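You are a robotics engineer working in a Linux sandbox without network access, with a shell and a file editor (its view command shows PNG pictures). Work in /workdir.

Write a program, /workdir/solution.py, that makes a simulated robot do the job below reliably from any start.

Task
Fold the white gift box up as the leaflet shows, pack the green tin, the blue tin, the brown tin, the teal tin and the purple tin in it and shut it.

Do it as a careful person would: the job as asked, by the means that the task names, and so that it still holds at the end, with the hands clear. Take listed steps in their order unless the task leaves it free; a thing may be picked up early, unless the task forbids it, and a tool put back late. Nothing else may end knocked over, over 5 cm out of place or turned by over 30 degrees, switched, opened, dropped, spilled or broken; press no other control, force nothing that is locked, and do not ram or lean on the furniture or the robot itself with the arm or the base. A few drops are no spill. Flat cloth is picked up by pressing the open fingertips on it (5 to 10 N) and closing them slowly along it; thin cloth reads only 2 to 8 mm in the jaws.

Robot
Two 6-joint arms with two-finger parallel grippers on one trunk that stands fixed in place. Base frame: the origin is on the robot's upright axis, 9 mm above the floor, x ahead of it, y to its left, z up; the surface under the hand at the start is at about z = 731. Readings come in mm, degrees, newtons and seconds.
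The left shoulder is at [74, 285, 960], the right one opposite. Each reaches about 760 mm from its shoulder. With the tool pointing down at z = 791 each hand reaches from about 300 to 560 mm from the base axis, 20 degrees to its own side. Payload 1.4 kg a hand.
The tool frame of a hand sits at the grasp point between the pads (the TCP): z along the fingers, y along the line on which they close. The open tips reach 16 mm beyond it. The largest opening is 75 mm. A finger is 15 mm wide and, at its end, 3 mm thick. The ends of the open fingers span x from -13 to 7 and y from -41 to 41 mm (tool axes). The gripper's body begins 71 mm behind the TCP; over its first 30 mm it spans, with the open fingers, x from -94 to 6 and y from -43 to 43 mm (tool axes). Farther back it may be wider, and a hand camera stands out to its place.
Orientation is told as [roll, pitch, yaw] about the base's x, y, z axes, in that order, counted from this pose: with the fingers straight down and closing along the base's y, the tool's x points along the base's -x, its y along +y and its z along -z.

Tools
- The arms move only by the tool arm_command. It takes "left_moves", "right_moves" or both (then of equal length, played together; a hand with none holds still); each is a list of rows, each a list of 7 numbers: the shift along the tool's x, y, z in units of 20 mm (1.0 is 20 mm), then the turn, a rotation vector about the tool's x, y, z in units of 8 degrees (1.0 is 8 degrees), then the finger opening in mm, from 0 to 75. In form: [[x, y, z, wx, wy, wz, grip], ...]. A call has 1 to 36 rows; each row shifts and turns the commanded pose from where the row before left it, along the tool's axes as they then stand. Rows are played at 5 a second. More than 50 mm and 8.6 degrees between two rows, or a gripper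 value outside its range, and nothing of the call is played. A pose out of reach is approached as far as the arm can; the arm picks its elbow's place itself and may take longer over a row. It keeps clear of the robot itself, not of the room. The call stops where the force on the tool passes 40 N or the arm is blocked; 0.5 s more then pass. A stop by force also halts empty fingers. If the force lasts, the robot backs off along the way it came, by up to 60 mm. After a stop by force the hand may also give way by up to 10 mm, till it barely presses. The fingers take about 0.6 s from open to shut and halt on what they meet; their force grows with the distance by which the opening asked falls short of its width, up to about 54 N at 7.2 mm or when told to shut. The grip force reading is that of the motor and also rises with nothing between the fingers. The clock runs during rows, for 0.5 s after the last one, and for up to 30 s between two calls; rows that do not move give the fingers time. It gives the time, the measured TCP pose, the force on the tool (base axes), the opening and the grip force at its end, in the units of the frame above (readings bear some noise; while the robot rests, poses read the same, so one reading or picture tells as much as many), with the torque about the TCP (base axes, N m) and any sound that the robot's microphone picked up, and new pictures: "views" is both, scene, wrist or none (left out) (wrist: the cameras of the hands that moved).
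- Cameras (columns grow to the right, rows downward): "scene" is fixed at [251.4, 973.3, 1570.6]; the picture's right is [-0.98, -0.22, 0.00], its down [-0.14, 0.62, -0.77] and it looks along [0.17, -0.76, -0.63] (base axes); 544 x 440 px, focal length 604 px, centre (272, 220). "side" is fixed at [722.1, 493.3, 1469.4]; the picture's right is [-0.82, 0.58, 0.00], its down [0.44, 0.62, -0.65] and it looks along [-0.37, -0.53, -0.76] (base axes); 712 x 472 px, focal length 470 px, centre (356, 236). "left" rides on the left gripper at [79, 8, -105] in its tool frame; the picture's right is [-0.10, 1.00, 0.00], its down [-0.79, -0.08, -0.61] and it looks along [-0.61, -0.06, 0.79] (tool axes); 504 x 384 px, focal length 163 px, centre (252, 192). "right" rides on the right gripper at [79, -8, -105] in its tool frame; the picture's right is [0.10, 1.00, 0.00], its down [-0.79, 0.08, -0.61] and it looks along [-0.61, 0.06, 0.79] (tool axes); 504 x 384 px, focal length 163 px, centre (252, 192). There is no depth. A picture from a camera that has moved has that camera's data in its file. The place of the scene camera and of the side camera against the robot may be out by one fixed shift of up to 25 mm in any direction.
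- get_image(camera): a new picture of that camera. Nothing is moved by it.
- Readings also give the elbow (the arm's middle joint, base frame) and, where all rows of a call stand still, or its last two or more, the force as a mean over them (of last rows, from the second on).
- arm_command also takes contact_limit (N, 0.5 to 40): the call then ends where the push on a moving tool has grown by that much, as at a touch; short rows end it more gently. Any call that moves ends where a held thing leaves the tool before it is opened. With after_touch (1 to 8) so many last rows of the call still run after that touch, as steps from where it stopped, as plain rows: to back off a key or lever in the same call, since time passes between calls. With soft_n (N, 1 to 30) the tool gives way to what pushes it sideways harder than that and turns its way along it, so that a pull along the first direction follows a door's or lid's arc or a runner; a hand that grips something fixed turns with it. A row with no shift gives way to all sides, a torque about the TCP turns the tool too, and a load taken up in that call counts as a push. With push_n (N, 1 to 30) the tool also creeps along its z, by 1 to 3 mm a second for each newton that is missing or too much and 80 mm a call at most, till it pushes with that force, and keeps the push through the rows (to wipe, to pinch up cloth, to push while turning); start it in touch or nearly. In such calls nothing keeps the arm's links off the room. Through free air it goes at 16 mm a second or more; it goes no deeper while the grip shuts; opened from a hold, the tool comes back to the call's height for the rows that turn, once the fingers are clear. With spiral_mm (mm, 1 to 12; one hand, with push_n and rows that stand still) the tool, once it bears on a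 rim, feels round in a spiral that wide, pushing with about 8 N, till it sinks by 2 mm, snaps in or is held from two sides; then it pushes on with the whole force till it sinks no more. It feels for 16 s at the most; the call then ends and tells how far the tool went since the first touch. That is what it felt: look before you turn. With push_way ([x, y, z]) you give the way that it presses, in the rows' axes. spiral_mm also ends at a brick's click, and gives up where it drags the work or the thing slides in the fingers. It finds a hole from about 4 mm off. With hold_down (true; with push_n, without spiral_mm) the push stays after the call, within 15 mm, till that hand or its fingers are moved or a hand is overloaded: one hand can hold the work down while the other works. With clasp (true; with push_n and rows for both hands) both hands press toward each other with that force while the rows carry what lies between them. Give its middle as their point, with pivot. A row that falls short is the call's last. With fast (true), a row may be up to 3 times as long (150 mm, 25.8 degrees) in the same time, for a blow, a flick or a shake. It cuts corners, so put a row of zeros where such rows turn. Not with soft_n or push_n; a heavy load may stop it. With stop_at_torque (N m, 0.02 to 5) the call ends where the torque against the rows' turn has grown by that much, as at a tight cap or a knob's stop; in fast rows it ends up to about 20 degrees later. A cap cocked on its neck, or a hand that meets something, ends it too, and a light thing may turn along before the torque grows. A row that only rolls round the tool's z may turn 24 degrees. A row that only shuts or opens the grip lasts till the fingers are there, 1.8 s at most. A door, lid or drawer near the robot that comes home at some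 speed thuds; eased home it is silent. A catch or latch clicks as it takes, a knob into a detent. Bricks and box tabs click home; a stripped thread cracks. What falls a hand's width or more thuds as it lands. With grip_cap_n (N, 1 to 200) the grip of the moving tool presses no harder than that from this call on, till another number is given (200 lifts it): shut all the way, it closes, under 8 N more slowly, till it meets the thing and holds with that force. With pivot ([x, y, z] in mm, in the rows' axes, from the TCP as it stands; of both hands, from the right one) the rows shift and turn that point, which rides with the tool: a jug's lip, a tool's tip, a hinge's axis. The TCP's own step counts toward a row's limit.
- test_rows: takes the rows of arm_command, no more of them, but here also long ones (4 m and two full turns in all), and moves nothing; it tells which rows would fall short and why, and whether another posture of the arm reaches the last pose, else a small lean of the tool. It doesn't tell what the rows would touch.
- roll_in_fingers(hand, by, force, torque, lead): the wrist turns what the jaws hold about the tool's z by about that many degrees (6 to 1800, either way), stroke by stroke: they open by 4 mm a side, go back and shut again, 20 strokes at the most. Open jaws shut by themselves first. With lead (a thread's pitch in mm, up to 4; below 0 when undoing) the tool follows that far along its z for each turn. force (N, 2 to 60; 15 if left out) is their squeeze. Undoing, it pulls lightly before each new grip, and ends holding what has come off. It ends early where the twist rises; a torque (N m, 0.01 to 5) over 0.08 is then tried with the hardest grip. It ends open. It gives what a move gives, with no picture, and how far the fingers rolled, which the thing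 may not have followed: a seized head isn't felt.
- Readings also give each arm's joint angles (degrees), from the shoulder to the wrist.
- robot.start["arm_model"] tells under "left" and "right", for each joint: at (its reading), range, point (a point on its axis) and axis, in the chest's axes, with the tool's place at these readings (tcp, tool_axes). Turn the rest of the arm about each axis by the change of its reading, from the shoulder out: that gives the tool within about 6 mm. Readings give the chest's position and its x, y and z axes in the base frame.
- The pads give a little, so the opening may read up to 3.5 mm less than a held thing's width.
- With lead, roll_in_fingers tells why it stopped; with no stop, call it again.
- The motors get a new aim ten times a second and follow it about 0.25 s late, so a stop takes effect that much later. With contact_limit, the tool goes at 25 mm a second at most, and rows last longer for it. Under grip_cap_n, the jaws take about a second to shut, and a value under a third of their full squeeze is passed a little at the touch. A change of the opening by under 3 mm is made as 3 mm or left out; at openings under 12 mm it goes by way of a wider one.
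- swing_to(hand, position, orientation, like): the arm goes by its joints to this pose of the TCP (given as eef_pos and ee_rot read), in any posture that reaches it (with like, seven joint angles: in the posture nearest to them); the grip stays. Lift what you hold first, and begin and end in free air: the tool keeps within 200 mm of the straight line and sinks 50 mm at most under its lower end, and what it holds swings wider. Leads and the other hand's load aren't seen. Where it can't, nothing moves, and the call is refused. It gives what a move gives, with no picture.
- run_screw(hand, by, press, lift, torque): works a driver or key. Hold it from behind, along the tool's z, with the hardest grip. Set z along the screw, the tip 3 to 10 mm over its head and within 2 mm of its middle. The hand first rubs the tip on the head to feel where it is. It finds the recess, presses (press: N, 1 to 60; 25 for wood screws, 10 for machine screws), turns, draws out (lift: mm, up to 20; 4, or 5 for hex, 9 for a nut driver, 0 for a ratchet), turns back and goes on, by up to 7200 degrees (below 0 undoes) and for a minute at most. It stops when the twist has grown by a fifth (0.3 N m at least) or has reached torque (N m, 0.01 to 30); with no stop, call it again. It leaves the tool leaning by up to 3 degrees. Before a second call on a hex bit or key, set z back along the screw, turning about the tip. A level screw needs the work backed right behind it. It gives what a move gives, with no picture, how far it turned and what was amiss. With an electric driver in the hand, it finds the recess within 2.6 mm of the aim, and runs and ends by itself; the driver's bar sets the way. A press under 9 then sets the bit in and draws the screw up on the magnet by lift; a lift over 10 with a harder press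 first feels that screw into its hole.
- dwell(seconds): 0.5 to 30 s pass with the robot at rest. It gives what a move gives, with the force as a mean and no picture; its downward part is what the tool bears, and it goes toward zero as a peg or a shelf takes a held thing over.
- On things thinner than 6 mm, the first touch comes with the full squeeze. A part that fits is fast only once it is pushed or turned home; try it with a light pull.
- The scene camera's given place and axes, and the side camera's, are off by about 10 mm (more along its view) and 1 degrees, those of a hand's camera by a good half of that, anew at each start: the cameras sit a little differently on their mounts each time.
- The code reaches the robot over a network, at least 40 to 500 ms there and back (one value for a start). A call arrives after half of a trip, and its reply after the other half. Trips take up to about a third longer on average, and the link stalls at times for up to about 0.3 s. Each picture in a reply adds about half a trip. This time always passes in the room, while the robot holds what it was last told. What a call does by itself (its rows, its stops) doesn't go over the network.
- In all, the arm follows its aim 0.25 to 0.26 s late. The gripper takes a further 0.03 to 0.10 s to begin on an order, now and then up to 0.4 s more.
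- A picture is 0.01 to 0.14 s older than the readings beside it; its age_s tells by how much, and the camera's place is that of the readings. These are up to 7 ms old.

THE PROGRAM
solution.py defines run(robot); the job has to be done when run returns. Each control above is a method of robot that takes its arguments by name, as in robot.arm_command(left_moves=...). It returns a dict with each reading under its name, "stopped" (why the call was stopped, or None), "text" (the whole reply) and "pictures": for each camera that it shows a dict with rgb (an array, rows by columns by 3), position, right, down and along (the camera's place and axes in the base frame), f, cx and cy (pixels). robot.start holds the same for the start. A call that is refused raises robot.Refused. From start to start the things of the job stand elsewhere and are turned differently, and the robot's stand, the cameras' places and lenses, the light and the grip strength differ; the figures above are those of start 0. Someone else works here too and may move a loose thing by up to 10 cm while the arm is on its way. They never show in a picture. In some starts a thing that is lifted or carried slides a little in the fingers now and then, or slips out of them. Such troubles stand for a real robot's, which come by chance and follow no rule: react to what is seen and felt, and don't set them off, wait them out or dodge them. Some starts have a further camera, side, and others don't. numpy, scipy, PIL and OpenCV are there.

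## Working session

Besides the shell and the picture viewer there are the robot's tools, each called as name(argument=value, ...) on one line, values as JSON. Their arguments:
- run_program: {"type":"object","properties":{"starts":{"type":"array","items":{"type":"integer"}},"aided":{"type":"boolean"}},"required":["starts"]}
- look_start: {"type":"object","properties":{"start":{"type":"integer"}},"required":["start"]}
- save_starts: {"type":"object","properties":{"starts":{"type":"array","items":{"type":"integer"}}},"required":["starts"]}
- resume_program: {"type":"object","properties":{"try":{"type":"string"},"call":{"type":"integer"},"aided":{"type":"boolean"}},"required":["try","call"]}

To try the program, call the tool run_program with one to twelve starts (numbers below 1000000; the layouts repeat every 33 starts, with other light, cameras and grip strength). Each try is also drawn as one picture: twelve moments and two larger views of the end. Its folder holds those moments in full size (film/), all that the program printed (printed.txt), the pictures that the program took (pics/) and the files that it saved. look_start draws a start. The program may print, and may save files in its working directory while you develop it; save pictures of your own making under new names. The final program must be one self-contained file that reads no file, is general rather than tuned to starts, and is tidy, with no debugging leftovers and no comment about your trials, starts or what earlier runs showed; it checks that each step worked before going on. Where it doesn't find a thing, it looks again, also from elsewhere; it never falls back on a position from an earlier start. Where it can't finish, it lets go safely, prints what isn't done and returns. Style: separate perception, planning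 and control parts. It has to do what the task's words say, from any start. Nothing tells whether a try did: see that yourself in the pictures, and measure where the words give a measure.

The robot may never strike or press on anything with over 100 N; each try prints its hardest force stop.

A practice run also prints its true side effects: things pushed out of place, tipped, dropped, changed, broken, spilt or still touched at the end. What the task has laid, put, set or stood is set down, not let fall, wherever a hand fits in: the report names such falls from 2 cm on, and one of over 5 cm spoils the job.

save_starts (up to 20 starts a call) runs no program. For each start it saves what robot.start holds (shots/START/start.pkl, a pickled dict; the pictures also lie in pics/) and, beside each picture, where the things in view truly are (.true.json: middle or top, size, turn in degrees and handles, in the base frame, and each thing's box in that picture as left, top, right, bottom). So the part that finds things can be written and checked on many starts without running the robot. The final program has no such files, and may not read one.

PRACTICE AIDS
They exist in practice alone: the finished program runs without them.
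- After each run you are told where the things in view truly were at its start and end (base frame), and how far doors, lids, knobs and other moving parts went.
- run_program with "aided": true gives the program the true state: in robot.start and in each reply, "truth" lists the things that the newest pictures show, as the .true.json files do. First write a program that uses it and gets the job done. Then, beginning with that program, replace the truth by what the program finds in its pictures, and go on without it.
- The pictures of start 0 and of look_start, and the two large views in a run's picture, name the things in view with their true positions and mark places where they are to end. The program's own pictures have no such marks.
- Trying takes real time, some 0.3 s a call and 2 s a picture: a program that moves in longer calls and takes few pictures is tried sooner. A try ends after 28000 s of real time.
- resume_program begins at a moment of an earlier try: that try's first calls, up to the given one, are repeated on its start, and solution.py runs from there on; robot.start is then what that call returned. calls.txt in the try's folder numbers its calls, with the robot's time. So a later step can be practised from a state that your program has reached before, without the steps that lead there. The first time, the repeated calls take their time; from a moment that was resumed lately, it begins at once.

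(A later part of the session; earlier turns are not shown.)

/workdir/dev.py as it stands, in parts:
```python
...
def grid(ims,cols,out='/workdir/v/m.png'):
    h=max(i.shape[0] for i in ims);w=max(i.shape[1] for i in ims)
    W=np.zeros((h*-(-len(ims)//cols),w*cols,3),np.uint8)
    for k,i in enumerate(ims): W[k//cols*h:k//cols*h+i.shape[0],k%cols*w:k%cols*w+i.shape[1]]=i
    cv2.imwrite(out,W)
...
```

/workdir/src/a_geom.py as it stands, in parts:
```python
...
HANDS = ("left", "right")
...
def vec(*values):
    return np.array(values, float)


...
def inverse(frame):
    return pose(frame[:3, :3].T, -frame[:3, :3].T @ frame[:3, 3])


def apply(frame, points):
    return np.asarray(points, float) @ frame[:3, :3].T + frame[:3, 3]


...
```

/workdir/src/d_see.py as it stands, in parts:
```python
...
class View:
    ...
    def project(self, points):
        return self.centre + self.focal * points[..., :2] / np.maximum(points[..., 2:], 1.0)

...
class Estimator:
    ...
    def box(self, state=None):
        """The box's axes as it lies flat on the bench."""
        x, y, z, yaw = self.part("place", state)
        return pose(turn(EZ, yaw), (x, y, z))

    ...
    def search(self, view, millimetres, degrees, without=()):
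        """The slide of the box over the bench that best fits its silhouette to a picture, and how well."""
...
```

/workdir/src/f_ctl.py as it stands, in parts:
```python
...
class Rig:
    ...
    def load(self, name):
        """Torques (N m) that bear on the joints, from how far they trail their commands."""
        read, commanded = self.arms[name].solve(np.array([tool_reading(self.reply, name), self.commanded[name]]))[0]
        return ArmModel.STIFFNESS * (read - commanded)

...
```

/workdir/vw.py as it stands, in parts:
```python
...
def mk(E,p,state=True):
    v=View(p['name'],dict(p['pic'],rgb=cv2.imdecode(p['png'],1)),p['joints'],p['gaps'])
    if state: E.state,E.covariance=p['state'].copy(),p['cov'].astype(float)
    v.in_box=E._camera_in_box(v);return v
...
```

```bash
cd /workdir && python3 tr2.py 115_start223 765 775 | cut -c1-250; cat tr2.py
```

```text
767 arm 28 l[46 275 152][46 277 151]F[-0 -0 0] r[-50 -30 -7][-50 -30 -7]F[-1 -1 29] [384 92 749 6 0] lid=34 flap=-1
769 arm 29 l[49 16 195][49 18 196]F[-3 14 -12] r[-49 -30 -3][-49 -30 -3]F[-2 -5 29] [387 89 755 5 3] lid=96 flap=-7 side-=88 side+=88
770 dwe 0 [387 88 750 5 0] lid=74 back ear-=86 flap=-11
772 arm 27 l[45 183 217][46 211 205]F[2 -1 0] r[-41 -20 6][-41 -20 6]F[-1 -0 2] [384 89 749 6 0] lid=43 back ear-=80 flap=-1
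774 arm 7 l[9 204 272][9 232 261]F[-2 -2 -2]  back=24 back ear+=80
"""tr2.py RUN a b : fingertip pads (estimated, box axes) after each call"""
exec(open('/workdir/vw.py').read().split("if __name__")[0])
h=open('/workdir/exp/harness.py').read();exec(h[:h.index('class Spy')])
d=sorted(glob.glob(f'/workdir/runs/{sys.argv[1]}*'))[0];C=pickle.load(open(d+'/calls.pkl','rb'));E,vs=load(d);ang={};shown={};bt=''
rng=list(map(int,sys.argv[2:]))
for n,k,kw,r in C:
    for t in r.get('truth',[]):
        if t['name']=='white gift box': bt=f0([*t['centre'],t['yaw'],t['tilt']])
        elif 'now' in t and t['name'][15:] in TN: ang[TN[t['name'][15:]]]=t['now']
    ch={k:v for k,v in ang.items() if abs(v-shown.get(k,0))>1.5};shown.update(ch)
    if any(a<=n<=b for a,b in zip(rng[::2],rng[1::2])) and k!='get_image':
        p=([p for p in vs if p['n']>n]+vs[-1:])[0];E.state=p['state'];out=[]
        for x in HANDS:
            if x+'_moves' in kw:
                T=inverse(E.box())@E.tool(x,E.arms[x].solve(tool_reading(r,x))[0]);g=r[x+'_finger_gap']
                out.append(x[0]+''.join(f0(apply(T,finger_spot(s,g,4))) for s in (-1,1))+'F'+f0(E.box()[:3,:3].T@r[x+'_contact_force']))
        print(n,k[:3],len(kw.get('left_moves') or kw.get('right_moves') or []),*out,bt if bt!=shown.get('bt') else '',*[f'{k}={v:.0f}' for k,v in ch.items()]);shown['bt']=bt
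```

```bash
cd /workdir && cat > /tmp/a.py <<'E'
import pickle,sys
C=pickle.load(open('/workdir/runs/115_start223/calls.pkl','rb'))
for n,k,kw,r in C:
    if 755<=n<=784 and r.get('truth'):
        print(n,k,[(t['name'][15:],t['now']) for t in r['truth'] if 'now' in t and ('back' in t['name'] or 'side' in t['name'] or t['name'].endswith('lid'))], [ (t['centre'],t['tilt']) for t in r['truth'] if t['name']=='white gift box'])
E
python3 /tmp/a.py | cut -c1-230 | awk '{k=$0; sub(/^[0-9]+ [a-z_]+ /,"",k); if(k!=p)print; p=k}'; cat src/c_box.py; grep -v '^ *\.$' runs/115_start223/printed.txt | sed -n '/^7 /,/^13 /p' | cut -c1-200
```

```text
755 get_image [('lid', 8.5), ('left back ear', 77.9), ('back wall', -0.0)] [([384.0, 92.0, 749.0], 0)]
757 arm_command [('left side', 89.7), ('left back ear', 77.9), ('right side', 88.8), ('back wall', -0.0), ('right back ear', 72.5)] [([384.0, 92.0, 749.0], 0)]
767 arm_command [('left side', 89.7), ('left back ear', 77.9), ('lid', 34.4), ('right side', 88.8)] [([384.0, 92.0, 749.0], 0)]
769 arm_command [('left side', 88.4), ('left back ear', 79.5), ('lid', 96.2), ('right side', 88.0)] [([387.0, 89.0, 755.0], 3)]
770 dwell [('left side', 88.6), ('left back ear', 85.7), ('lid', 73.8), ('right side', 88.6)] [([387.0, 88.0, 750.0], 0)]
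772 arm_command [('left side', 88.6), ('left back ear', 80.1), ('lid', 42.9), ('right side', 88.6)] [([384.0, 89.0, 749.0], 0)]
774 arm_command [('left side', 88.6), ('left back ear', 80.0), ('right side', 88.6), ('back wall', 24.2), ('right back ear', 80.0)] [([384.0, 89.0, 749.0], 0)]
776 arm_command [('left side', 88.6), ('left back ear', 79.9), ('right side', 88.6), ('back wall', 23.9), ('right back ear', 79.9)] [([384.0, 88.0, 749.0], 0)]
778 arm_command [('left side', 88.6), ('left back ear', 79.9), ('right side', 88.6), ('back wall', 23.9)] [([384.0, 88.0, 749.0], 0)]
780 arm_command [('lid', 43.0), ('left back ear', 79.9), ('back wall', 23.9)] [([384.0, 88.0, 749.0], 0)]
784 get_image [('lid', 43.0), ('left back ear', 79.9)] [([384.0, 88.0, 749.0], 0)]

# ---------------------------------------------------------------------------
# Box model.  Box axes: origin on the bench under the middle of the floor,
# y from the front wall toward the lid, z up.
# ---------------------------------------------------------------------------

CARD = 3.0
HALF_WIDTH, HALF_DEPTH, WALL = 91.5, 96.5, 43.0
EAR_HINGE, LID_HINGE, FLAP_HINGE, WING_HINGE = 93.3, 139.5, 322.7, 87.7


class Panel:
    """A stiff piece of the blank. Its outline runs anticlockwise as it lies flat;
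    the last edge (last corner to first) is the crease that joins it to its parent."""

    def __init__(self, parent, outline, free_edges):
        self.parent = parent
        self.outline = np.array([(x, y, CARD / 2) for x, y in outline])
        self.free_edges = free_edges
        self.hinge = (self.outline[0] + self.outline[-1]) / 2
        self.axis = unit(self.outline[0] - self.outline[-1])

    def mirrored(self, parent):
        last = len(self.outline) - 2
        return Panel(parent, [(-x, y) for x, y, _ in self.outline[::-1]], [last - i for i in self.free_edges])


def both_halves(half):
    return half + [(-x, y) for x, y in half[::-1]]


def cut_blank():
    side = Panel("floor", [(91.5, -93.3), (135, -93.3), (135, 93.3), (91.5, 93.3)], [1])
    front_ear = Panel("side+", [(95.2, -93.3), (95.2, -149.3), (123, -149.3), (133.4, -129.5), (133.4, -93.3)],
                      [0, 1, 2, 3])
    back_ear = Panel("side+", [(133.4, 93.3), (133.4, 124), (123.3, 144), (95.2, 144), (95.2, 93.3)], [0, 1, 2, 3])
    wing = Panel("lid", [(87.7, 145), (102, 152.5), (113, 165), (123.3, 184), (123.3, 304), (87.7, 319)],
                 [0, 1, 2, 3, 4])
    return {
        "floor": Panel(None, both_halves([(91.5, -96.5), (91.5, 96.5)]), []),
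        "side+": side, "side-": side.mirrored("floor"),
        "front ear+": front_ear, "front ear-": front_ear.mirrored("side-"),
        "back ear+": back_ear, "back ear-": back_ear.mirrored("side-"),
        "front": Panel("floor", both_halves([(-93.3, -96.5), (-93.3, -139.5)]), [0, 2]),
        "rim": Panel("front", both_halves([(-89.5, -139.5), (-89.5, -146.3)]), [0, 2]),
        "inner": Panel("rim", both_halves([(-89.5, -146.3), (-87.3, -187), (-68, -187), (-66, -190.3), (-35, -190.3),
                                           (-33, -187)]), [0, 1, 3, 5, 7, 9, 10]),
        "back": Panel("floor", both_halves([(91.5, 96.5), (91.5, 139.5)]), [0, 2]),
        "lid": Panel("back", both_halves([(87.7, 139.5), (87.7, 322.7)]), []),
        "wing+": wing, "wing-": wing.mirrored("lid"),
        "flap": Panel("lid", both_halves([(83, 322.7), (71, 358)]), [0, 1, 2]),
    }


PANELS = cut_blank()
CREASES = [name for name in PANELS if name != "floor"]
LID_OUTLINE = np.vstack([PANELS[name].outline for name in ("wing+", "wing-", "flap")])
SLOTS = [(-69, -32, -92.2, -87.8), (32, 69, -92.2, -87.8)]


def panel_frames(angles):
    """Where each panel of the flat blank has gone, given the crease angles."""
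    frames = {"floor": np.eye(4)}
    for name in CREASES:
        panel = PANELS[name]
        frames[name] = frames[panel.parent] @ about(panel.hinge, panel.axis, angles.get(name, 0.0))
    return frames

7 folding back ear+ #408
    r[0 -160](-20,-0,0) #411  -0.8
    l[108 132](60,-0,0) #418 
  check #435 box[402 -20 744 11] err[12 -2 -4 -0] front ear+=91/82 back ear+=74/72
8 folding back ear- #435
    r[0 -115](20,-0,0) #438  -0.1
    l[-108 132](44,-19,-11) #445 
  check #462 box[400 -20 745 10] err[10 -2 -3 -1] front ear+=90/82 back ear-=80/78
9 raising the front wall #462
    l[94 60](-90,30,-1) #465 
    r[20 -202](0,10,42) #480 
  check #514 box[387 -14 744 11] err[12 -3 -4 0] front ear+=90/82 front=36/35 rim=1/1 inner=1/1
    l[-95 60](-90,30,1) #517 
    r[-50 -188](-0,20,42) #532 
  check #566 box[382 -12 744 11] err[11 -3 -4 -0] front ear+=90/82 front=49/51 rim=31/29 inner=1/5
10 bending the wall's top in #566
    l[0 160](60,-0,0) #569  1.0
    r[0 -129](-0,20,-15) #576 
  check #603 box[382 -11 744 11] err[12 -2 -4 -0] front ear+=90/82 front=20/24 rim=72/69 inner=1/5
11 rolling the front wall over #603
    l[94 60](-90,30,-1) #606 
   !! 635 ['stopped in row 8 (right hand): the held thing left the tool; the commanded pose is now the measured one']
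     miss [-0.7 -0.4  1.7]
   !! 639 ['stopped in row 3 (right hand): the held thing left the tool; the commanded pose is now the measured one']
   !! 641 ['heard: click, click']
    r[20 -165](-0,10,0) #621 
  check #656 box[379 -9 744 10] err[11 -1 -4 0] side+=90/90 side-=89/89 front ear+=90/90 front ear-=90/90 front=89/89 rim=81/80 inner=99/98
12 pressing the tabs home #656
13 loosening the lid #656
```

```bash
cd /workdir && cat > /tmp/b.py <<'E'
import glob,re,pickle
for d in sorted(glob.glob('/workdir/runs/099_*')+glob.glob('/workdir/runs/103_*')+glob.glob('/workdir/runs/108_*')+glob.glob('/workdir/runs/112_*')+glob.glob('/workdir/runs/115_*')):
    t=open(d+'/printed.txt').read()
    def sec(n):
        m=re.search(r'^%d [a-z].*?(?=^\d+ [a-z]|^END)'%n,t,re.S|re.M);return m.group(0) if m else ''
    try: a=pickle.load(open(d+'/14.ck','rb'))['spy']['ang']
    except Exception: continue
    print(d[14:],[x for n,k in ((5,'front ear\+'),(6,'front ear-'),(7,'back ear\+'),(8,'back ear-')) for x in [' '.join(re.findall(k+r'=(\S+)',sec(n)))]],'true',a['back ear+'],a['back ear-'],re.findall(r'back=\S+ lid=\S+',sec(14)))
E
python3 /tmp/b.py | tr -d "'" ; sed -n '60,150p' src/e_strokes.py
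```

```text
099_start67 [78/80, 88/84, 81/83, 79/81] true 83.0 80.8 [back=42/42 lid=13/13]
099_start68 [81/81, 82/83, 82/80, 78/79] true 80.0 78.8 [back=42/42 lid=12/13]
099_start73 [4/4 5/4 3/4 5/6 82/82, 80/79, 82/85, 73/77] true 84.5 77.3 [back=43/43 lid=17/16]
099_start74 [81/81, 83/83, 81/79, 79/80] true 79.1 79.6 [back=41/42 lid=14/13]
099_start75 [-1/1 84/82, 84/81, 82/83, 83/84] true 82.7 84.2 [back=43/42 lid=13/14]
099_start80 [77/80, 80/81, 84/82, 79/80] true 82.0 79.4 [back=42/42 lid=12/13]
099_start81 [81/82, 87/82, 83/82, 82/83] true 81.6 82.6 [back=46/42 lid=9/13]
099_start83 [79/80, 85/83, 81/82, 81/83] true 82.2 83.1 [back=47/42 lid=4/12]
099_start86 [81/81, 85/83, 84/84, 82/81] true 83.7 80.8 [back=42/42 lid=11/12]
103_start102 [76/77, 82/84, 84/82, 87/86] true 81.5 86.1 [back=42/43 lid=16/16]
103_start105 [78/80, 92/88, 81/79, 85/84] true 79.1 84.3 [back=41/42 lid=13/13]
103_start108 [90/87, 84/84, 81/84, 79/82] true 83.7 81.5 [back=46/42 lid=9/13]
103_start110 [84/83, 76/77, 85/85, 80/82] true 85.1 81.4 [back=43/43 lid=15/15]
103_start115 [-2/-1 83/82, 82/81, 79/83, 82/81] true 82.9 80.6 [back=42/42 lid=13/13]
103_start117 [6/8 81/81, 80/81, 78/80, 84/84] true 80.1 83.3 [back=43/43 lid=16/16]
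103_start118 [87/87, 83/83, 78/80, 78/78] true 80.2 77.8 [back=41/41 lid=14/14]
103_start120 [83/81, 83/83, 80/84, 79/80] true 83.6 80.1 [back=43/42 lid=14/15]
103_start124 [79/82, 85/86, 78/79, 84/84] true 79.0 83.4 [back=42/43 lid=17/16]
103_start126 [3/4 83/82, 81/83, 79/82, 81/84] true 82.3 84.1 [back=45/42 lid=11/13]
103_start127 [81/79, 82/80, 79/82, 80/80] true 82.1 80.0 [back=42/42 lid=12/12]
103_start130 [78/81, 78/79, 80/82, 81/81] true 82.1 80.7 [back=40/42 lid=15/13]
108_start136 [83/84, 86/81, 82/80, 81/80] true 79.6 79.7 [back=44/42 lid=12/15]
108_start142 [-3/-1 83/83, 93/85, 81/80, 80/82] true 80.1 82.0 [back=41/42 lid=14/13]
108_start145 [84/82, 85/82, 83/83, 81/82] true 82.9 81.3 [back=44/42 lid=10/13]
108_start154 [7/8 9/8 81/83, 84/82, 83/81, 77/78] true 81.1 77.6 [back=46/42 lid=9/13]
108_start155 [83/81, 84/81, 83/82, 80/79] true 81.9 79.0 [back=42/42 lid=15/14]
108_start156 [78/80, 85/85, 78/82, 84/85] true 81.5 85.1 [back=42/42 lid=13/13]
108_start158 [82/81, 83/81, 84/84, 82/84] true 83.6 84.0 [back=43/42 lid=12/13]
108_start161 [81/81, 81/79, 75/81, 79/80] true 81.3 79.9 [back=42/42 lid=12/12]
108_start162 [86/83, 82/83, 80/82, 75/80] true 81.8 79.5 [back=37/42 lid=18/13]
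112_start165 [85/83, 87/87, 82/82, 79/82] true 82.3 81.5 [back=41/42 lid=13/29]
112_start170 [91/85, 90/83, 84/82, 84/83] true 82.3 82.7 [back=41/42 lid=14/30]
112_start172 [8/6 6/6 83/82, 76/79 83/83, 82/83, 80/82] true 83.2 81.5 [back=42/42 lid=15/14]
112_start173 [81/82, 82/82, 83/80, 81/83] true 79.7 82.5 [back=43/42 lid=12/13]
112_start174 [78/81, 83/82, 81/81, 77/80] true 80.9 79.9 [back=41/42 lid=14/30]
112_start177 [70/70 84/84, 83/83, 83/83, 82/82] true 82.4 82.0 [back=42/42 lid=11/29]
112_start180 [87/84, 82/80, 80/83, 78/81] true 82.9 80.7 [back=42/42 lid=13/13]
112_start184 [86/82, 89/81, 76/79, 76/77] true 78.6 76.4 [back=38/42 lid=24/35]
112_start189 [79/83, 82/83, 86/83, 85/85] true 82.7 85.2 [back=41/42 lid=13/12]
112_start194 [79/81, 80/82, 80/84, 81/83] true 83.7 83.0 [back=40/42 lid=15/13]
115_start201 [75/77 80/83, 81/81, 80/80, 81/80] true 79.4 79.4 [back=41/42 lid=14/13]
115_start202 [78/80, 89/82, 82/82, 79/82] true 82.0 81.9 [back=42/42 lid=15/14]
115_start204 [81/79, 84/81, 83/82, 81/83] true 81.8 82.8 [back=40/42 lid=15/14]
115_start209 [87/86, 81/81, 82/82, 79/82] true 81.9 81.9 [back=0/-0 lid=8/8, back=-0/-2 lid=8/9, back=-1/-2 lid=8/9, back=42/42 lid=15/14]
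115_start214 [-3/-1 79/81, 78/81, 84/84, 81/81] true 83.4 80.7 [back=39/42 lid=16/13]
115_start216 [-0/2 82/82, 79/80, 81/80, 84/82] true 79.3 81.5 [back=43/42 lid=13/14]
115_start219 [79/81, 87/84, 82/82, 82/82] true 81.7 82.0 [back=45/42 lid=10/13]
115_start223 [91/82, 81/78, 74/72, 80/78] true 72.5 77.9 [back=23/24 lid=43/43]
115_start226 [83/83, 80/82, 84/83, 84/83] true 83.0 83.1 [back=42/42 lid=15/14]
115_start229 [81/80, 82/84, 84/82, 84/82] true 81.5 81.5 [back=40/42 lid=15/13]
    angles = np.r_[1, np.linspace(3, top, int(length * np.radians(top) / 12) + 4)]
    return (landing(lambda above, down: at(length + 14, 0, 0, -down, above))
            + [at(length + 6, 0, 1, -3), at(length, 0, push / 2, -3)]
            + [at(length, 0, push, -down) for down in (3, 3, 3, 2.5, 2, 1.5, 1, 0.5, 0, 0)]
            + ending([at(length, angle, push, 200 / length * min(1, angle / 12)) for angle in angles], 2 * SET_TIME)
            + [at(length, angle, 0.7 * push) for angle in angles[:1:-2]]
            + [at(length + 14, 3), at(length + 14, 3, above=60)])


def side_mark(name, y, side, skew, angle, force=0.0, out=0.0, above=0.0, down=0.0):
    """The outer finger's pad against a side wall."""
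    panel = PANELS[name]
    outward = np.cross(EZ, panel.axis)
    lap, gap = np.interp(angle, (30, 80), (9, 13)), np.interp(angle, (30, 90), (65, 25))
    edge = turn(panel.axis, angle) @ ((43.5 - lap * (angle >= 90)) * outward - 1.5 * EZ) - lap * (angle < 90) * EZ
    point = np.maximum(panel.hinge + y * EY + edge, (-1e3, -1e3, 0)) + out * outward + above * EZ
    way = turn(panel.axis, np.interp(angle, (75, 105, 145), (75, 125, 149))) @ EZ
    return Mark(point, finger_spot(side, gap, 6), gap, angles={name: angle},
                force=force * (way + skew / 200 * EY) - down * EZ)


def pinch_lift(name, y, *_):
    """Pinch a side wall that stands and lift the floor by it about the opposite crease."""
    panel = PANELS[name]

    def at(tilt, gap=CARD, above=0.0):
        foot = panel.hinge * (-1, 1, 1) + turn(panel.axis, tilt) @ (panel.hinge * (2, 0, 0))
        return Mark(foot + (0, y, 24 + above), (4, 0, FINGER_END), gap, min(1, tilt / 12) * turn(panel.axis, tilt) @ EZ,
                    shut=gap == CARD, angles={name: 84})

    tilts = np.linspace(0, 50, 9)
    return ([at(0, 60).but(then="settle")] + [at(0, gap) for gap in (40, 25, 15, 8)] + ending([at(0)] * 3, "gripped")
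            + ending([at(tilt) for tilt in tilts], SET_TIME) + [at(tilt) for tilt in tilts[::-1]]
            + [at(0, 70)] * 2 + [at(0, 70, 50)])


def loosen_side(name, angles):
    """Pin a side wall and tilt the rest of the blank up about its crease."""
    panel, opposite = PANELS[name], OPPOSITE[name]
    options = [option for y in SIDE_PLACES for option in pad_options(
        partial(pinch_lift, opposite, y) if angles[opposite] > 40 else
        partial(edge_lift, vec(panel.hinge[0], y, 0), -panel.axis, 226.5, 8.5, 32), -panel.axis, y=y)]
    return options, holds([(np.sign(panel.hinge[0]) * 110, y) for y in SIDE_PLACES], 20, 20, PANELS,
                          facings=(-120, -90, -60, -30, 30, 60, 90, 120), cost=lambda x, y: (y / 150) ** 2), out_of_line


def raise_side(name, angles):
    """Sweep a side wall in over the floor as far as it goes.
    One that has been bent before yields more easily at first."""
    first, goal = angles[name], 145

    def push(angle):
        share = np.interp(first, (20, 50), (1, 0.3)) + (angle - first) / (0.5 * first + 13)
        return SIDE_PUSH * min(1, share) + 1.5 * (angle > 125)

    def script(y, side, skew=0.0):
        at = partial(side_mark, name, y, side, skew)
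        down = 1.5 * (at(first).point[2] < 2)
        return (landing(partial(at, first, 0, 14))[:6 if down else 3]
                + [at(first, push(first) * share, down=down) for share in (0.15, 0.5, 1)]
                + ending([at(angle, push(angle)) for angle in np.linspace(first, goal, 13)[1:]], 2 * SET_TIME)
                + [at(*row) for row in np.linspace((goal, SIDE_PUSH), (110, 0), 6)]
                + [at(100, above=above) for above in (10, 25, 50)])

    options = [option for y in SIDE_PLACES for option in pad_options(partial(script, y), PANELS[name].axis, y=y)]
    low = angles[OPPOSITE[name]] < 30
    points = product(-np.sign(PANELS[name].hinge[0]) * (vec(78) if low else vec(62, 48)), SIDE_PLACES)
    return options, holds(points, 20, 20, ["floor"] + [OPPOSITE[name]] * int(low), [{name: 90}],
                          (-120, -90, -60, -40, 40, 60, 90, 120)), out_of_line


def fold_ear(name, angles, goal=135):
    """Push an ear round with the shut fingertips."""
    panel, first = PANELS[name], max(angles[name], 0)
    across, along = np.sign(panel.hinge[:2])

    def at(angle, force=0.0, out=0.0, above=0.0):
        frame = panel_frames({**angles, name: angle})[name]
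        point, face = apply(frame, panel.hinge + 39 * np.cross(EZ, panel.axis) - 1.5 * EZ), frame[:3, 2]
        point[2] = np.interp(angle, (20, 70), (10, 20)) + above
        return Mark(point - out * face, TIPS, 0, force * face, angles={name: angle}, against=face)

    marks = ([at(first, out=12).but(stride=15)] + ending([at(angle, 1) for angle in np.linspace(first, goal, 12)], 8)
             + [at(angle) for angle in np.linspace(goal, 65, 6)] + [at(65, above=55)])
    turns, costs = attitudes(along * np.arange(15, 136, 15), (15, 0, -15, -30),
                             cost=lambda facing, pitch, _: (pitch / 50) ** 2 + ((abs(facing) - 90) / 100) ** 2)
    poses = np.concatenate([turn(EY, across * lean) @ turns for lean in (0, 15)]), np.r_[costs + 0.3, costs]
    return [Option(marks, poses)], holds(product((-40, 0), (-160, -115, 0, 115, 160)), 60, 16,
                                         ["floor", "front", "rim", "inner", "back", "lid"],
                                         cost=lambda x, y: abs(y + 115 * along) / 600 + abs(x) / 400)
/tmp/b.py:8: SyntaxWarning: invalid escape sequence '\+'
  print(d[14:],[x for n,k in ((5,'front ear\+'),(6,'front ear-'),(7,'back ear\+'),(8,'back ear-')) for x in [' '.join(re.findall(k+r'=(\S+)',sec(n)))]],'true',a['back ear+'],a['back ear-'],re.findall(r'back=\S+ lid=\S+',sec(14)))
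/tmp/b.py:8: SyntaxWarning: invalid escape sequence '\+'
  print(d[14:],[x for n,k in ((5,'front ear\+'),(6,'front ear-'),(7,'back ear\+'),(8,'back ear-')) for x in [' '.join(re.findall(k+r'=(\S+)',sec(n)))]],'true',a['back ear+'],a['back ear-'],re.findall(r'back=\S+ lid=\S+',sec(14)))
```

```bash
cd /workdir && for s in 201 204 209 214 216 219 226 202; do python3 sm.py 115_start$s | fold -w 230; done; grep -v '^ *\.$' runs/115_start209/printed.txt | sed -n '/^13 /,/^15 /p' | cut -c1-200
```

```text
== 115_start201  0#20 G[398 73 5] [teal, blue] (s+2 s--1) (s+9) | 1#174 (s+54) (s+82) | 2 3 4 5#349 (fe+75) (fe+80) | 6 7 8 9#484 (front35 rim1 inner1) (front54 rim30) | 10 11#617 !656 ['heard: click, click'] (s+88/81 s-88 fe+81/9
0 fe-80/90 front90 rim82 inner98) | 12 13 14 15#738 G[403 39 41] (back48/42 lid5/13 wing+98/93) | 16 17#835 G[403 25 1] (back36 lid11 flap84/79) | 18 19#1039 (be+80/90 be-82/89 back87 lid92) END 2097s 432M cpu 273  | 
== 115_start204  0#20 (s+1 s-0) G[423 67 -2] [blue, green, brown] (s+11) | 1 2 3 4#283 (s-73/82) () x (s-79/84) | 5 6 7 8 9 10 11#602 !641 ['heard: click, click'] (s+88 s-87 fe+89 fe-92 front89 rim82 inner97) | 12 13 14 15#719 G[4
00 30 39] (back49/43 lid6/13 wing+98/93) | 16#775 (back41 lid12 wing-56) (back47/42 lid6/11 wing-90/156) | 17#843 G[397 36 3] (back40 flap88/79) | 18#903 <the teal tin isn't where it should be> (lid15) | 19#1059 (be+81/90 back87 l
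id93) END 2295s 430M cpu 314  | 
== 115_start209  0#20 G[358 18 11] [blue, green] <the lid lies under the robot's chest> (s+1 s-1) G[368 37 14] (s+10) | 1#200 (s+53) (s+82) | 2#274 G[370 9 12] (s-14) | 3 4#327 (s-46) (s-50) (s-81) | 5 6 7 8 9 10 11#637 !670 ['hea
rd: click, click'] (s+90 s-88 fe-88 front89 rim84 inner98) | 12 13#682 G[375 15 13] (lid1) G[376 -5 10] (lid8) | 14#798 G[377 16 11] <the two hands can't get there together> (back0) G[366 38 10] <the two hands can't get there toge
ther> () G[384 -21 6] <the two hands can't get there together> () G[373 -0 6] (fe+97/90 back42 lid15) | 15#927 G[394 16 38] (lid10 wing+94) | 16 17#1018 G[402 37 3] (flap82) | 18 19#1258 (be+80/89 be-82/89 back88 lid94) END 2838s 
439M cpu 621  | 
== 115_start214  0 1#51 (s+55) (s+81) | 2 3 4 5#218 G[423 60 9] <the two hands can't get there together> (fe+-3) G[408 58 10] (fe+79) | 6 7 8 9 10 11#465 !502 ['heard: click, click'] (s+89 s-88 fe+89 fe-80/90 front88 rim82 inner98
) | 12 13 14 15#582 G[423 21 42] (wing+98) | 16#640 (lid10 wing-77) (wing-92) | 17#714 G[397 23 2] (back35 lid15 flap79) | 18 19#921 (be-81/89 back88 lid93) END 1935s 464M cpu 254  | 
== 115_start216  0 1 2 3 4 5#183 (fe+-0) (fe+82) | 6 7 8 9#318 G[357 158 14] [green] (front36 rim1 inner1) G[398 128 4] (front52 rim31 inner1/9) | 10 11#533 !568 ['heard: click, click'] (s+90 s-87 fe+81/90 fe-82/90 front89 rim85/8
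0 inner99) | 12 13#582 (lid3) (lid8) | 14 15#687 G[413 106 57] (wing+97) | 16#745 (back37 wing-75) (wing-90) | 17#817 G[396 90 1] (fe-77/90 back26 flap80) | 18 19#1015 (be+82/89 back87 lid94) END 2022s 432M cpu 265  | 
== 115_start219  0 1#53 G[452 -39 7] (s+80) | 2 3 4 5#209 G[404 44 10] (fe+79) | 6 7 8 9 10 11#426 !465 ['heard: click, click'] (s+89 s-88 fe+81/90 fe-81/90 front89 rim81 inner99) | 12 13#477 G[424 170 1] (lid7) | 14 15#564 G[409 
34 45] (wing+92) | 16 17#651 G[397 36 2] (flap78) | 18 19#859 (be+82/89 back92/87 lid87/95 flap77/85) END 1837s 447M cpu 271  | 
== 115_start226  0#20 (s+0 s-0) (s+11) | 1#88 G[452 20 11] [green, blue] (s+59) (s+81) | 2 3 4 5#361 G[404 45 7] (fe+83) | 6 7 8 9 10 11#576 !614 ['heard: click, click'] (s+89/80 s-87 fe+80/90 fe-82/90 front89 rim80 inner97) | 12 
13#629 (lid3) (lid8) | 14 15#736 G[425 15 41] (wing+94) | 16 17#831 G[402 36 2] (back27 flap75/80) | 18 19#1054 (back89 lid91 flap76/85) END 2080s 431M cpu 302  | 
== 115_start202  0#20 G[399 39 9] (s+11 s-1) | 1#75 (s+54) (s+81) | 2 3 4 5 6 7 8 9 10 11#445 !484 ['heard: click, click'] (s+90 s-88 fe+91 fe-80/90 front89 rim80 inner97) | 12 13#496 G[428 33 10] (lid2) (lid9) | 14 15#620 G[405 1
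4 41] (wing+93) | 16 17#713 G[404 34 2] (flap72/79) | 18#769 <stopped in row 5 (right hand): the held thing left the tool;> <the teal tin isn't where it should be> <the purple tin isn't where it should be> () | 19#934 (back90 lid9
0 flap74/86) END 1809s 510M cpu 255  | 
13 loosening the lid #682
  goal [375 15 13] []
    l[-92 0](-90,-0,0) #685 
  moved #703 box[376 14 741 14] err[-2 -5 -2 -1]
    r[0 35](-60,-0,0) #706  -0.1
    l[0 372](-0,-0,-6) #713  0.9
  check #740 box[376 15 741 14] err[-2 -4 -2 -1] lid=1/1
  goal [376 -5 10] []
    l[-92 0](-90,-0,0) #743 
  moved #761 box[377 -3 741 11] err[-3 -4 -2 -1]
    r[0 35](-60,-0,0) #764  -0.1
    l[0 372](-0,15,-6) #771  -0.1
  check #798 box[377 -4 741 11] err[-3 -5 -2 -1] lid=8/8
14 raising the back wall #798
  goal [377 16 11] []
    l[-92 0](-90,-0,0) #803 
  moved #821 box[376 18 741 10] err[-3 -4 -2 -1]
raising the back wall: the two hands can't get there together
  check #825 box[376 18 740 10] err[-3 -4 -3 -1] back=0/-0 lid=8/8
  goal [366 38 10] []
    l[92 0](-90,15,0) #830 
  moved #848 box[364 40 740 10] err[-2 -3 -3 -1]
raising the back wall: the two hands can't get there together
  check #852 box[364 39 740 10] err[-2 -4 -3 -1] back=-0/-2 lid=8/9
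  goal [384 -21 6] []
    r[-92 -40](90,-0,0) #855 
  moved #873 box[383 -20 740 6] err[-3 -4 -3 -1]
raising the back wall: the two hands can't get there together
  check #877 box[383 -20 740 6] err[-3 -4 -3 -1] back=-1/-2 lid=8/9
  goal [373 -0 6] []
    r[92 -40](90,15,0) #880 
  moved #898 box[374 -3 740 6] err[-3 -5 -3 -1]
    r[-45 -20](60,34,12) #901  -0.9
    l[35 356](-0,40,-24) #908 
  check #927 box[374 -4 740 6] err[-3 -6 -3 -2] front ear+=97/90 back=42/42 lid=15/14
15 folding wing+ #927
```

```bash
cd /workdir && cat > tl.py <<'E'
"""tl.py RUNPREFIX... : tins' tilt events, slips and moved things"""
import pickle,sys,glob,numpy as np
for pre in sys.argv[1:]:
  for d in sorted(glob.glob(f'/workdir/runs/{pre}*')):
    try: C=pickle.load(open(d+'/calls.pkl','rb'))
    except Exception: continue
    out=[];last=None
    for n,k,kw,r in C:
        if 'left the tool' in (r.get('stopped') or ''):
            h='left' if 'left hand' in r['stopped'] else 'right'
            g=kw[h+'_moves'][-1][6]
            if g>35: out.append(f'SLIP#{n}')
        for t in r.get('truth',[]):
            if t['name']=='tin' and t.get('tilt',0)>20:
                key=(tuple(np.round(np.array(t['centre'])/15)),round(t['tilt']/15))
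                if key!=last: out.append(f"#{n}{[int(x) for x in t['centre']]}t{t['tilt']}")
                last=key
    if out: print(d[14:],*out)
E
python3 tl.py 099 103 108 112 115 | fold -w 220
```

```text
099_start74 #791[667, -370, 768]t90 #805[668, -368, 768]t90 #807[451, -36, 800]t89 #815[454, -35, 771]t90
103_start118 #951[330, 116, 764]t21 #951[393, 174, 784]t21 #951[273, 181, 738]t21 #966[261, 167, 727]t27 #966[273, 238, 727]t27 #966[237, 208, 712]t27 #968[143, 418, 31]t90 #968[322, 322, 39]t46 #968[315, 254, 44]t58 #97
0[145, 419, 31]t90 #970[318, 272, 43]t58 #971[145, 419, 31]t90 #971[318, 272, 43]t58 #973[145, 419, 31]t90 #973[318, 272, 43]t58 #975[145, 419, 31]t90 #975[318, 272, 43]t58 #977[145, 419, 31]t90 #977[318, 272, 43]t58 #97
9[145, 419, 31]t90 #979[318, 272, 43]t58 #981[145, 419, 31]t90 #981[318, 272, 43]t58 #982[145, 419, 31]t90 #982[318, 272, 43]t58 #984[145, 419, 31]t90 #984[318, 272, 43]t58 #986[145, 419, 31]t90 #986[318, 272, 43]t58 #98
8[145, 419, 31]t90 #988[318, 272, 43]t58 #990[145, 419, 31]t90 #990[318, 272, 43]t58 #992[145, 419, 31]t90 #992[318, 272, 43]t58 #993[145, 419, 31]t90 #993[318, 272, 43]t58 #995[145, 419, 31]t90 #995[318, 272, 43]t58 #99
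7[145, 419, 31]t90 #997[318, 272, 43]t58 #999[145, 419, 31]t90 #999[318, 272, 43]t58 #1001[145, 419, 31]t90 #1002[318, 272, 43]t58 #1003[145, 419, 31]t90 #1003[318, 272, 43]t58 #1005[145, 419, 31]t90 #1005[318, 272, 43]t
58 #1009[145, 419, 31]t90 #1009[318, 272, 43]t58 #1010[145, 419, 31]t90 #1010[318, 272, 43]t58 #1011[145, 419, 31]t90
103_start124 SLIP#1004
108_start142 SLIP#955
108_start145 SLIP#720
108_start162 SLIP#1074
115_start202 SLIP#850
115_start229 SLIP#83 SLIP#876 #876[385, -76, 767]t90 #893[382, -74, 766]t90 #977[386, -74, 766]t90 #1048[382, -82, 767]t90 #1088[377, -89, 766]t90 #1139[370, -79, 767]t90 #1358[367, -67, 766]t90 #1384[331, -87, 766]t90 #
1402[444, 106, 800]t90 #1410[447, 104, 770]t90 #1424[450, 97, 770]t90 #1442[450, 98, 769]t90 #1444[450, 96, 769]t90 #1514[478, 76, 770]t90 #1549[476, 61, 770]t90 #1576[418, 24, 770]t90 #1589[419, 18, 770]t90 #1648[420, 7
, 770]t90 #1712[446, 88, 770]t90 #1743[445, 82, 769]t90
```

```bash
cd /workdir && cat > tt.py <<'E'
"""tt.py RUN a b : true tins and sticks that moved"""
import pickle,sys,glob,numpy as np
d=sorted(glob.glob(f'/workdir/runs/{sys.argv[1]}*'))[0];C=pickle.load(open(d+'/calls.pkl','rb'));a,b=map(int,sys.argv[2:4]);seen=[]
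for n,k,kw,r in C:
    new=[]
    for t in r.get('truth',[]):
        if t['name'] in('tin','driftwood stick'):
            p=np.array(t['centre'])
            if not any(np.abs(p-q).max()<2.5 for q in seen): seen.append(p);new.append(f"{t['name'][:3]}{p.astype(int).tolist()}t{t.get('tilt')}")
    if a<=n<=b and (new or k=='arm_command' and len(sys.argv)>4):
        print(n,k[:3],*[f"{h[0]}{np.round(r[h+'_eef_pos']).astype(int).tolist()}g{r[h+'_finger_gap']:.0f}" for h in('left','right') if h+'_moves' in kw],*new,(r.get('stopped') or '')[:60])
E
python3 tt.py 115_start229 73 90 1; python3 tt.py 115_start229 91 845;python3 tt.py 115_start229 846 885 1; python3 tt.py 115_start229 886 2000 | grep dri
```

```text
75 arm r[324, -65, 792]g75 
77 arm r[324, -66, 792]g75 
79 arm r[326, -65, 793]g75 
81 arm r[325, -65, 764]g49 
83 arm r[358, -238, 810]g44 tin[353, -200, 781]t0 stopped in row 12 (right hand): the held thing left the tool
85 arm r[357, -237, 881]g44 
87 arm r[321, -383, 997]g75 
848 arm l[348, -188, 844]g75 
851 arm l[408, 322, 998]g75 
853 arm r[351, -243, 839]g74 
856 arm r[345, -176, 838]g74 
859 arm r[320, -384, 998]g74 
865 arm r[347, -212, 839]g74 
868 arm r[344, -215, 794]g74 
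870 arm r[343, -216, 790]g74 
872 arm r[346, -216, 791]g74 
874 arm r[346, -215, 764]g49 
876 arm r[352, -108, 837]g44 tin[385, -76, 767]t90 tin[357, -162, 755]t0 stopped in row 10 (right hand): the held thing left the tool
878 arm r[347, -127, 905]g44 
880 arm r[321, -381, 995]g75 
1617 arm l[345, 415, 1001]g74 dri[419, -221, 750]t0 
1656 arm l[344, 415, 1002]g75 dri[419, -229, 750]t0 dri[535, -191, 750]t0 
1695 arm l[344, 416, 1000]g75 dri[420, -233, 750]t0 dri[479, -220, 750]t0 
```

```bash
cd /workdir && cat src/d_seeb.py | sed -n '1,62p'; cat src/d_seec.py; cat vw.py | tail -25
```

```text
TIN_RADIUS, TIN_HEIGHT = 25.0, 26.0
TIN_HUES = {"green": 125, "blue": 225, "brown": 22, "teal": 180, "purple": 272}
TIN_SPOTS = np.array([(x, y + 2, CARD) for x, y in ((0, 0), *product((-46, 46), (-46, 46)))])


def tin_scores(view, camera, hidden, feet, colour):
    """Up to 1: how much of the outline of a tin of that colour a picture shows at each place."""
    around = heading(np.arange(0, 360, 15))
    rim = feet[:, None] + TIN_RADIUS * around
    rim[..., 2] += TIN_HEIGHT * (((camera[:3, 3] - rim) * around).sum(-1) < 0)
    on, beyond = view.project(apply(inverse(camera), [rim, rim + 3 * around]).astype(np.float32))
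    step = beyond - on + 1.2 * unit(beyond - on)
    toward, off = np.moveaxis(view.rgb @ heading(vec(0, 120, 240) - TIN_HUES[colour])[:, :2], -1, 0)
    likeness = masked(np.maximum(toward - 0.9 * np.abs(off), 0), hidden)
    inside = np.maximum(sample(likeness, on - step), sample(likeness, on - step / 2))
    outside = sample(likeness, on + step)
    return np.nansum(np.tanh(3 * np.maximum(0, inside - outside) / (inside + 20)), 1) / len(around)


def find_tin(estimator, view, colour, around, reach):
    """The likeliest place of a tin's foot within `reach` of a point, and its score."""
    camera, hidden = estimator.box() @ view.in_box, estimator.hidden(view, False)
    for step, extent in ((4, reach), (1, 7)):
        feet = around + square_grid(step, extent)
        scores = tin_scores(view, camera, hidden, feet, colour)
        around = feet[scores.argmax()]
    return np.average(feet, 0, np.exp((scores - scores.max()) / 0.02)), scores.max()


def find_tins(estimator, views, colours, feet, vacant=True):
    """Where the tins of these colours stand among the vacant places of a square grid, by the pictures together.
    Those not seen are left out."""
    size = round(np.sqrt(len(feet)))
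    sights = [(view, estimator.box() @ view.in_box, estimator.hidden(view, False)) for view in views]

    def score_map(sight, colour):
        grid = np.concatenate([tin_scores(*sight, part, colour)
                               for part in np.array_split(feet, len(feet) // 4000 + 1)])
        return cv2.dilate(grid.reshape(size, size), np.ones((5, 5))).ravel()

    scores = {colour: np.reshape([score_map(sight, colour) for sight in sights], (-1, len(feet))) for colour in colours}
    found = {}
    while scores:
        votes = {colour: (each ** 4).sum(0) * vacant for colour, each in scores.items()}
        colour = max(votes, key=lambda name: votes[name].max())
        spot = votes[colour].argmax()
        seen = [(*find_tin(estimator, view, colour, feet[spot], 16), view.name in HANDS)
                for view, score in zip(views, scores.pop(colour)[:, spot]) if score > 0.55]
        if seen:
            found[colour] = np.average([place for place, _, _ in seen], 0,
                                       [score ** 8 * (1 + 3 * close) for _, score, close in seen])
            vacant = vacant & (np.linalg.norm(feet - found[colour], axis=1) > 1.7 * TIN_RADIUS)
    return found


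class Bench:
    """A plan of the bench top, made while the blank lies flat: its near edge and the things that stand on it.
    Its axes have their origin on the edge in front of the robot, x across the bench."""

    CELL, CORNER, SHAPE = 5.0, vec(-100, -900, 0), (170, 340, 76)


POOR_FIT, GOOD_FIT = 0.38, 0.6


class Scene:
    """What is known of the box, the tins and the bench, kept up to date from pictures."""

    def __init__(self, estimator):
        self.estimator, self.bench, self.surveyed = estimator, None, []
        self.loose, self.packed, self.setbacks = {}, {}, []

    def tins(self, without=()):
        """Where the tins' feet are, in base axes."""
        packed = {colour: apply(self.estimator.box(), spot) for colour, spot in self.packed.items()}
        return [place for colour, place in {**self.loose, **packed}.items() if colour not in without]

    def find_blank(self, views):
        """Search the whole bench for the flat blank; says whether it was there."""
        estimator = self.estimator
        estimator.reset(estimator.blocks["place"], (400, 100, 740, 0), (1, 1, 10, 1))
        score, slide = max((estimator.search(view, 290, 180) for view in views), key=lambda found: found[0])
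        estimator.expect_shift(30, 6, estimator.box() @ slide)
        return score > 0.11

    def survey(self, views):
        """Take in pictures of the flat blank, and draw up the bench and the tins from all so far."""
        estimator = self.estimator
        for view in sorted(views, key=lambda view: -estimator.search(view, 72, 12)[0]):
            if view.name in HANDS:
                estimator.see_fingers(view)
            score, slide = estimator.search(view, 72, 12)
            if score > 0.06 and estimator.see_box(view, slide) > 0.6:
                self.surveyed.append(view)
        self.loose = find_tins(estimator, self.surveyed, TIN_HUES, self._everywhere())
        self.bench = Bench(estimator, self.surveyed, self.loose.values())

    def follow_box(self, view, without=()):
        """Take in a picture of the box where it is thought to be; gives the share of edges that fit."""
        self.estimator.clutter = tin_spheres(self.tins())
        self.estimator.expect_shift(1.5, 0.7)
        view.fit = self.estimator.see_box(view, without=without)
        return view.fit

    def other_places(self, views, reach=120, swing=45, without=()):
        """The pictures that seem to show the box elsewhere, each with the pose that it suggests."""
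        estimator, places = self.estimator, []
        estimator.clutter = tin_spheres(self.tins())
        for view in views:
            here = estimator.search(view, 0, 0, without)[0]
            there, slide = estimator.search(view, reach, swing, without)
            if there > here + 0.1:
                places.append((view, estimator.box() @ slide))
        return places

    def find_box(self, views, without=()):
        """Take in several pictures of the box; says whether it was there.
        A new place that one picture suggests has to be borne out by the others."""
        estimator = self.estimator
        state, covariance = estimator.state, estimator.covariance

        def support(leading=None, box=None):
            estimator.state, estimator.covariance = state.copy(), covariance.copy()
            if leading:
                estimator.expect_shift(25, 6, box)
            for view in sorted(views, key=lambda view: view is not leading):
                self.follow_box(view, without)
            fits = np.array([view.fit if view.fit > GOOD_FIT else self.follow_box(view, without) for view in views])
            if leading and ((fits > GOOD_FIT).sum() < 2 or self.bench.room(box[:3, 3]) < 40):
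                return -np.inf
            return np.nansum(fits - 0.5) - 0.1 * bool(leading)

        for search in ((120, 45, without), (264, 72)):
            places = self.other_places(views, *search)
            best = max([(), *places], key=lambda place: support(*place)) if places else ()
            if support(*best) > 0:
                return True
            estimator.state, estimator.covariance = state, covariance
        return False

    def read_angles(self, views, scans):
        """Take from each list of trials the one that the pictures bear out best.
        The lid isn't down while packed tins show."""
        fitting = [view for view in views if view.fit > GOOD_FIT]
        showing = sum(find_tin(self.estimator, view, colour, apply(self.estimator.box(), spot), 8)[1] > 0.7
                      for view in views for colour, spot in self.packed.items())
        for trials in scans:
            trials = [trial for trial in trials if showing < 2 or trial.get("lid", 0) < 80]
            scores = sum(self.estimator.rate_angles(view, trials) for view in fitting or views)
            for name, angle in trials[scores.argmax()].items():
                self.estimator.expect_angle(name, angle, 3)
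        for view in views:
            self.follow_box(view)

    def follow_tins(self, views):
        """Look for the loose tins that aren't where they were, and for those that are missing."""
        for colour in TIN_HUES:
            if colour in self.loose:
                if all(find_tin(self.estimator, view, colour, self.loose[colour], 16)[1] < 0.6 for view in views):
                    self.sight_tin(views, colour, self.loose[colour] + square_grid(5, 135))
            elif colour not in self.packed:
                self.sight_tin(views, colour, self._everywhere())

    def sight_tin(self, views, colour, feet):
        """Look for a tin at the places of a square grid and note where it is; says whether it was seen."""
        vacant = self.bench.inset(feet) > 15
        for other in self.tins([colour]):
            vacant &= np.linalg.norm(feet - other, axis=1) > 1.4 * TIN_RADIUS
        found = find_tins(self.estimator, views, [colour], feet, vacant)
        if found:
            self.note_tin(colour, found[colour])
        return bool(found)

    def note_tin(self, colour, place):
        """A tin counts as packed on one of the floor's spots, as loose elsewhere, and as missing with no place."""
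        self.loose.pop(colour, None)
        self.packed.pop(colour, None)
        if place is not None:
            inside = apply(inverse(self.estimator.box()), place)
            if np.linalg.norm(TIN_SPOTS - inside, axis=1).min() < 11:
                self.packed[colour] = inside
            else:
                self.loose[colour] = place

    def _everywhere(self):
        return apply(self.estimator.box(), (60, -100, 0)) + square_grid(5, 460)


def tin_spheres(feet):
    return np.array([(*(foot + TIN_HEIGHT / 2 * EZ), TIN_RADIUS + 4) for foot in feet]).reshape(-1, 4)
exec(open('/workdir/dev.py').read())
def load(run):
    d=sorted(glob.glob(f'/workdir/runs/{run}*'))[0] if not run.startswith('/') else run
    start,vs=pickle.load(open(d+'/views.pkl','rb'));return Estimator({h:ArmModel(h,start) for h in HANDS}),vs
def mk(E,p,state=True):
    v=View(p['name'],dict(p['pic'],rgb=cv2.imdecode(p['png'],1)),p['joints'],p['gaps'])
    if state: E.state,E.covariance=p['state'].copy(),p['cov'].astype(float)
    v.in_box=E._camera_in_box(v);return v
def draw(E,v,angles=None,size=420,names=None,pad=25):
    a={**E.angles(),**(angles or {})};o=E._outline(v,E.hidden(v),v.in_box,a.values());F=panel_frames(a)
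    P=v.project(apply(inverse(v.in_box),np.vstack([apply(F[n],PANELS[n].outline) for n in names or PANELS])));H,W=v.grey.shape
    lo=np.clip(P.min(0)-pad,0,(W-20,H-20)).astype(int);hi=np.clip(P.max(0)+pad,lo+19,(W,H)).astype(int);k=size/(hi-lo).max()
    I=cv2.resize(v.rgb[lo[1]:hi[1],lo[0]:hi[0],::-1],None,fx=k,fy=k,interpolation=cv2.INTER_CUBIC)
    for p,c in zip(o.pixels,o.on_card): cv2.circle(I,tuple(int(round(x)) for x in (p-lo+.5)*k-.5),0 if size<400 else 1,(255,100,0) if c else (0,255,0),-1)
    return I
if __name__=='__main__' and len(sys.argv)>2:
    E,vs=load(sys.argv[1]);a,b=map(int,sys.argv[2:4]);ims=[];names=sys.argv[4].split(',') if len(sys.argv)>4 else None
    for p in vs:
        if a<=p['n']<=b:
            v=mk(E,p);q=vs[min(p['k']+1,len(vs)-1)]
            for k,x in p['ang'].items(): E.expect_angle(k,x,2)
            S=Scene(E);S.loose,S.packed=p['loose'],p['packed'];ql=S.follow_box(v);I=draw(E,v,names=names);cv2.putText(I,f"{p['n']} {p['name']} {ql:.2f}",(3,14),0,.5,(0,255,255));ims.append(I)
    grid(ims,min(3,len(ims)))
```

```bash
cd /workdir && cat > /tmp/c.py <<'E'
exec(open('/workdir/vw.py').read().split("if __name__")[0])
E,vs=load('115_start229');ims=[]
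for p in vs:
    if p['n'] in range(846,1060) and p['name'] in HANDS and 'blue' in p['doing'] or p['n'] in (866,):
        v=mk(E,p);c=vec(353,-200,781) if p['n']<876 else vec(382,-74,766)
        cam=E.box()@v.in_box
        if np.linalg.norm(cam[:3,3]-c)>300: continue
        u=v.project(apply(inverse(cam),c+(-10,5,0))).astype(int)
        I=np.pad(v.rgb[...,::-1],((60,60),(60,60),(0,0)))[u[1]+10:u[1]+110,u[0]+10:u[0]+110]
        if I.shape[:2]!=(100,100): continue
        I=cv2.resize(I,(260,260),interpolation=cv2.INTER_CUBIC);cv2.putText(I,f"{p['n']} {p['name']}",(3,14),0,.5,(0,255,255));ims.append(I)
print(len(ims));grid(ims[:8],4)
E
python3 /tmp/c.py
```

```text
13
```

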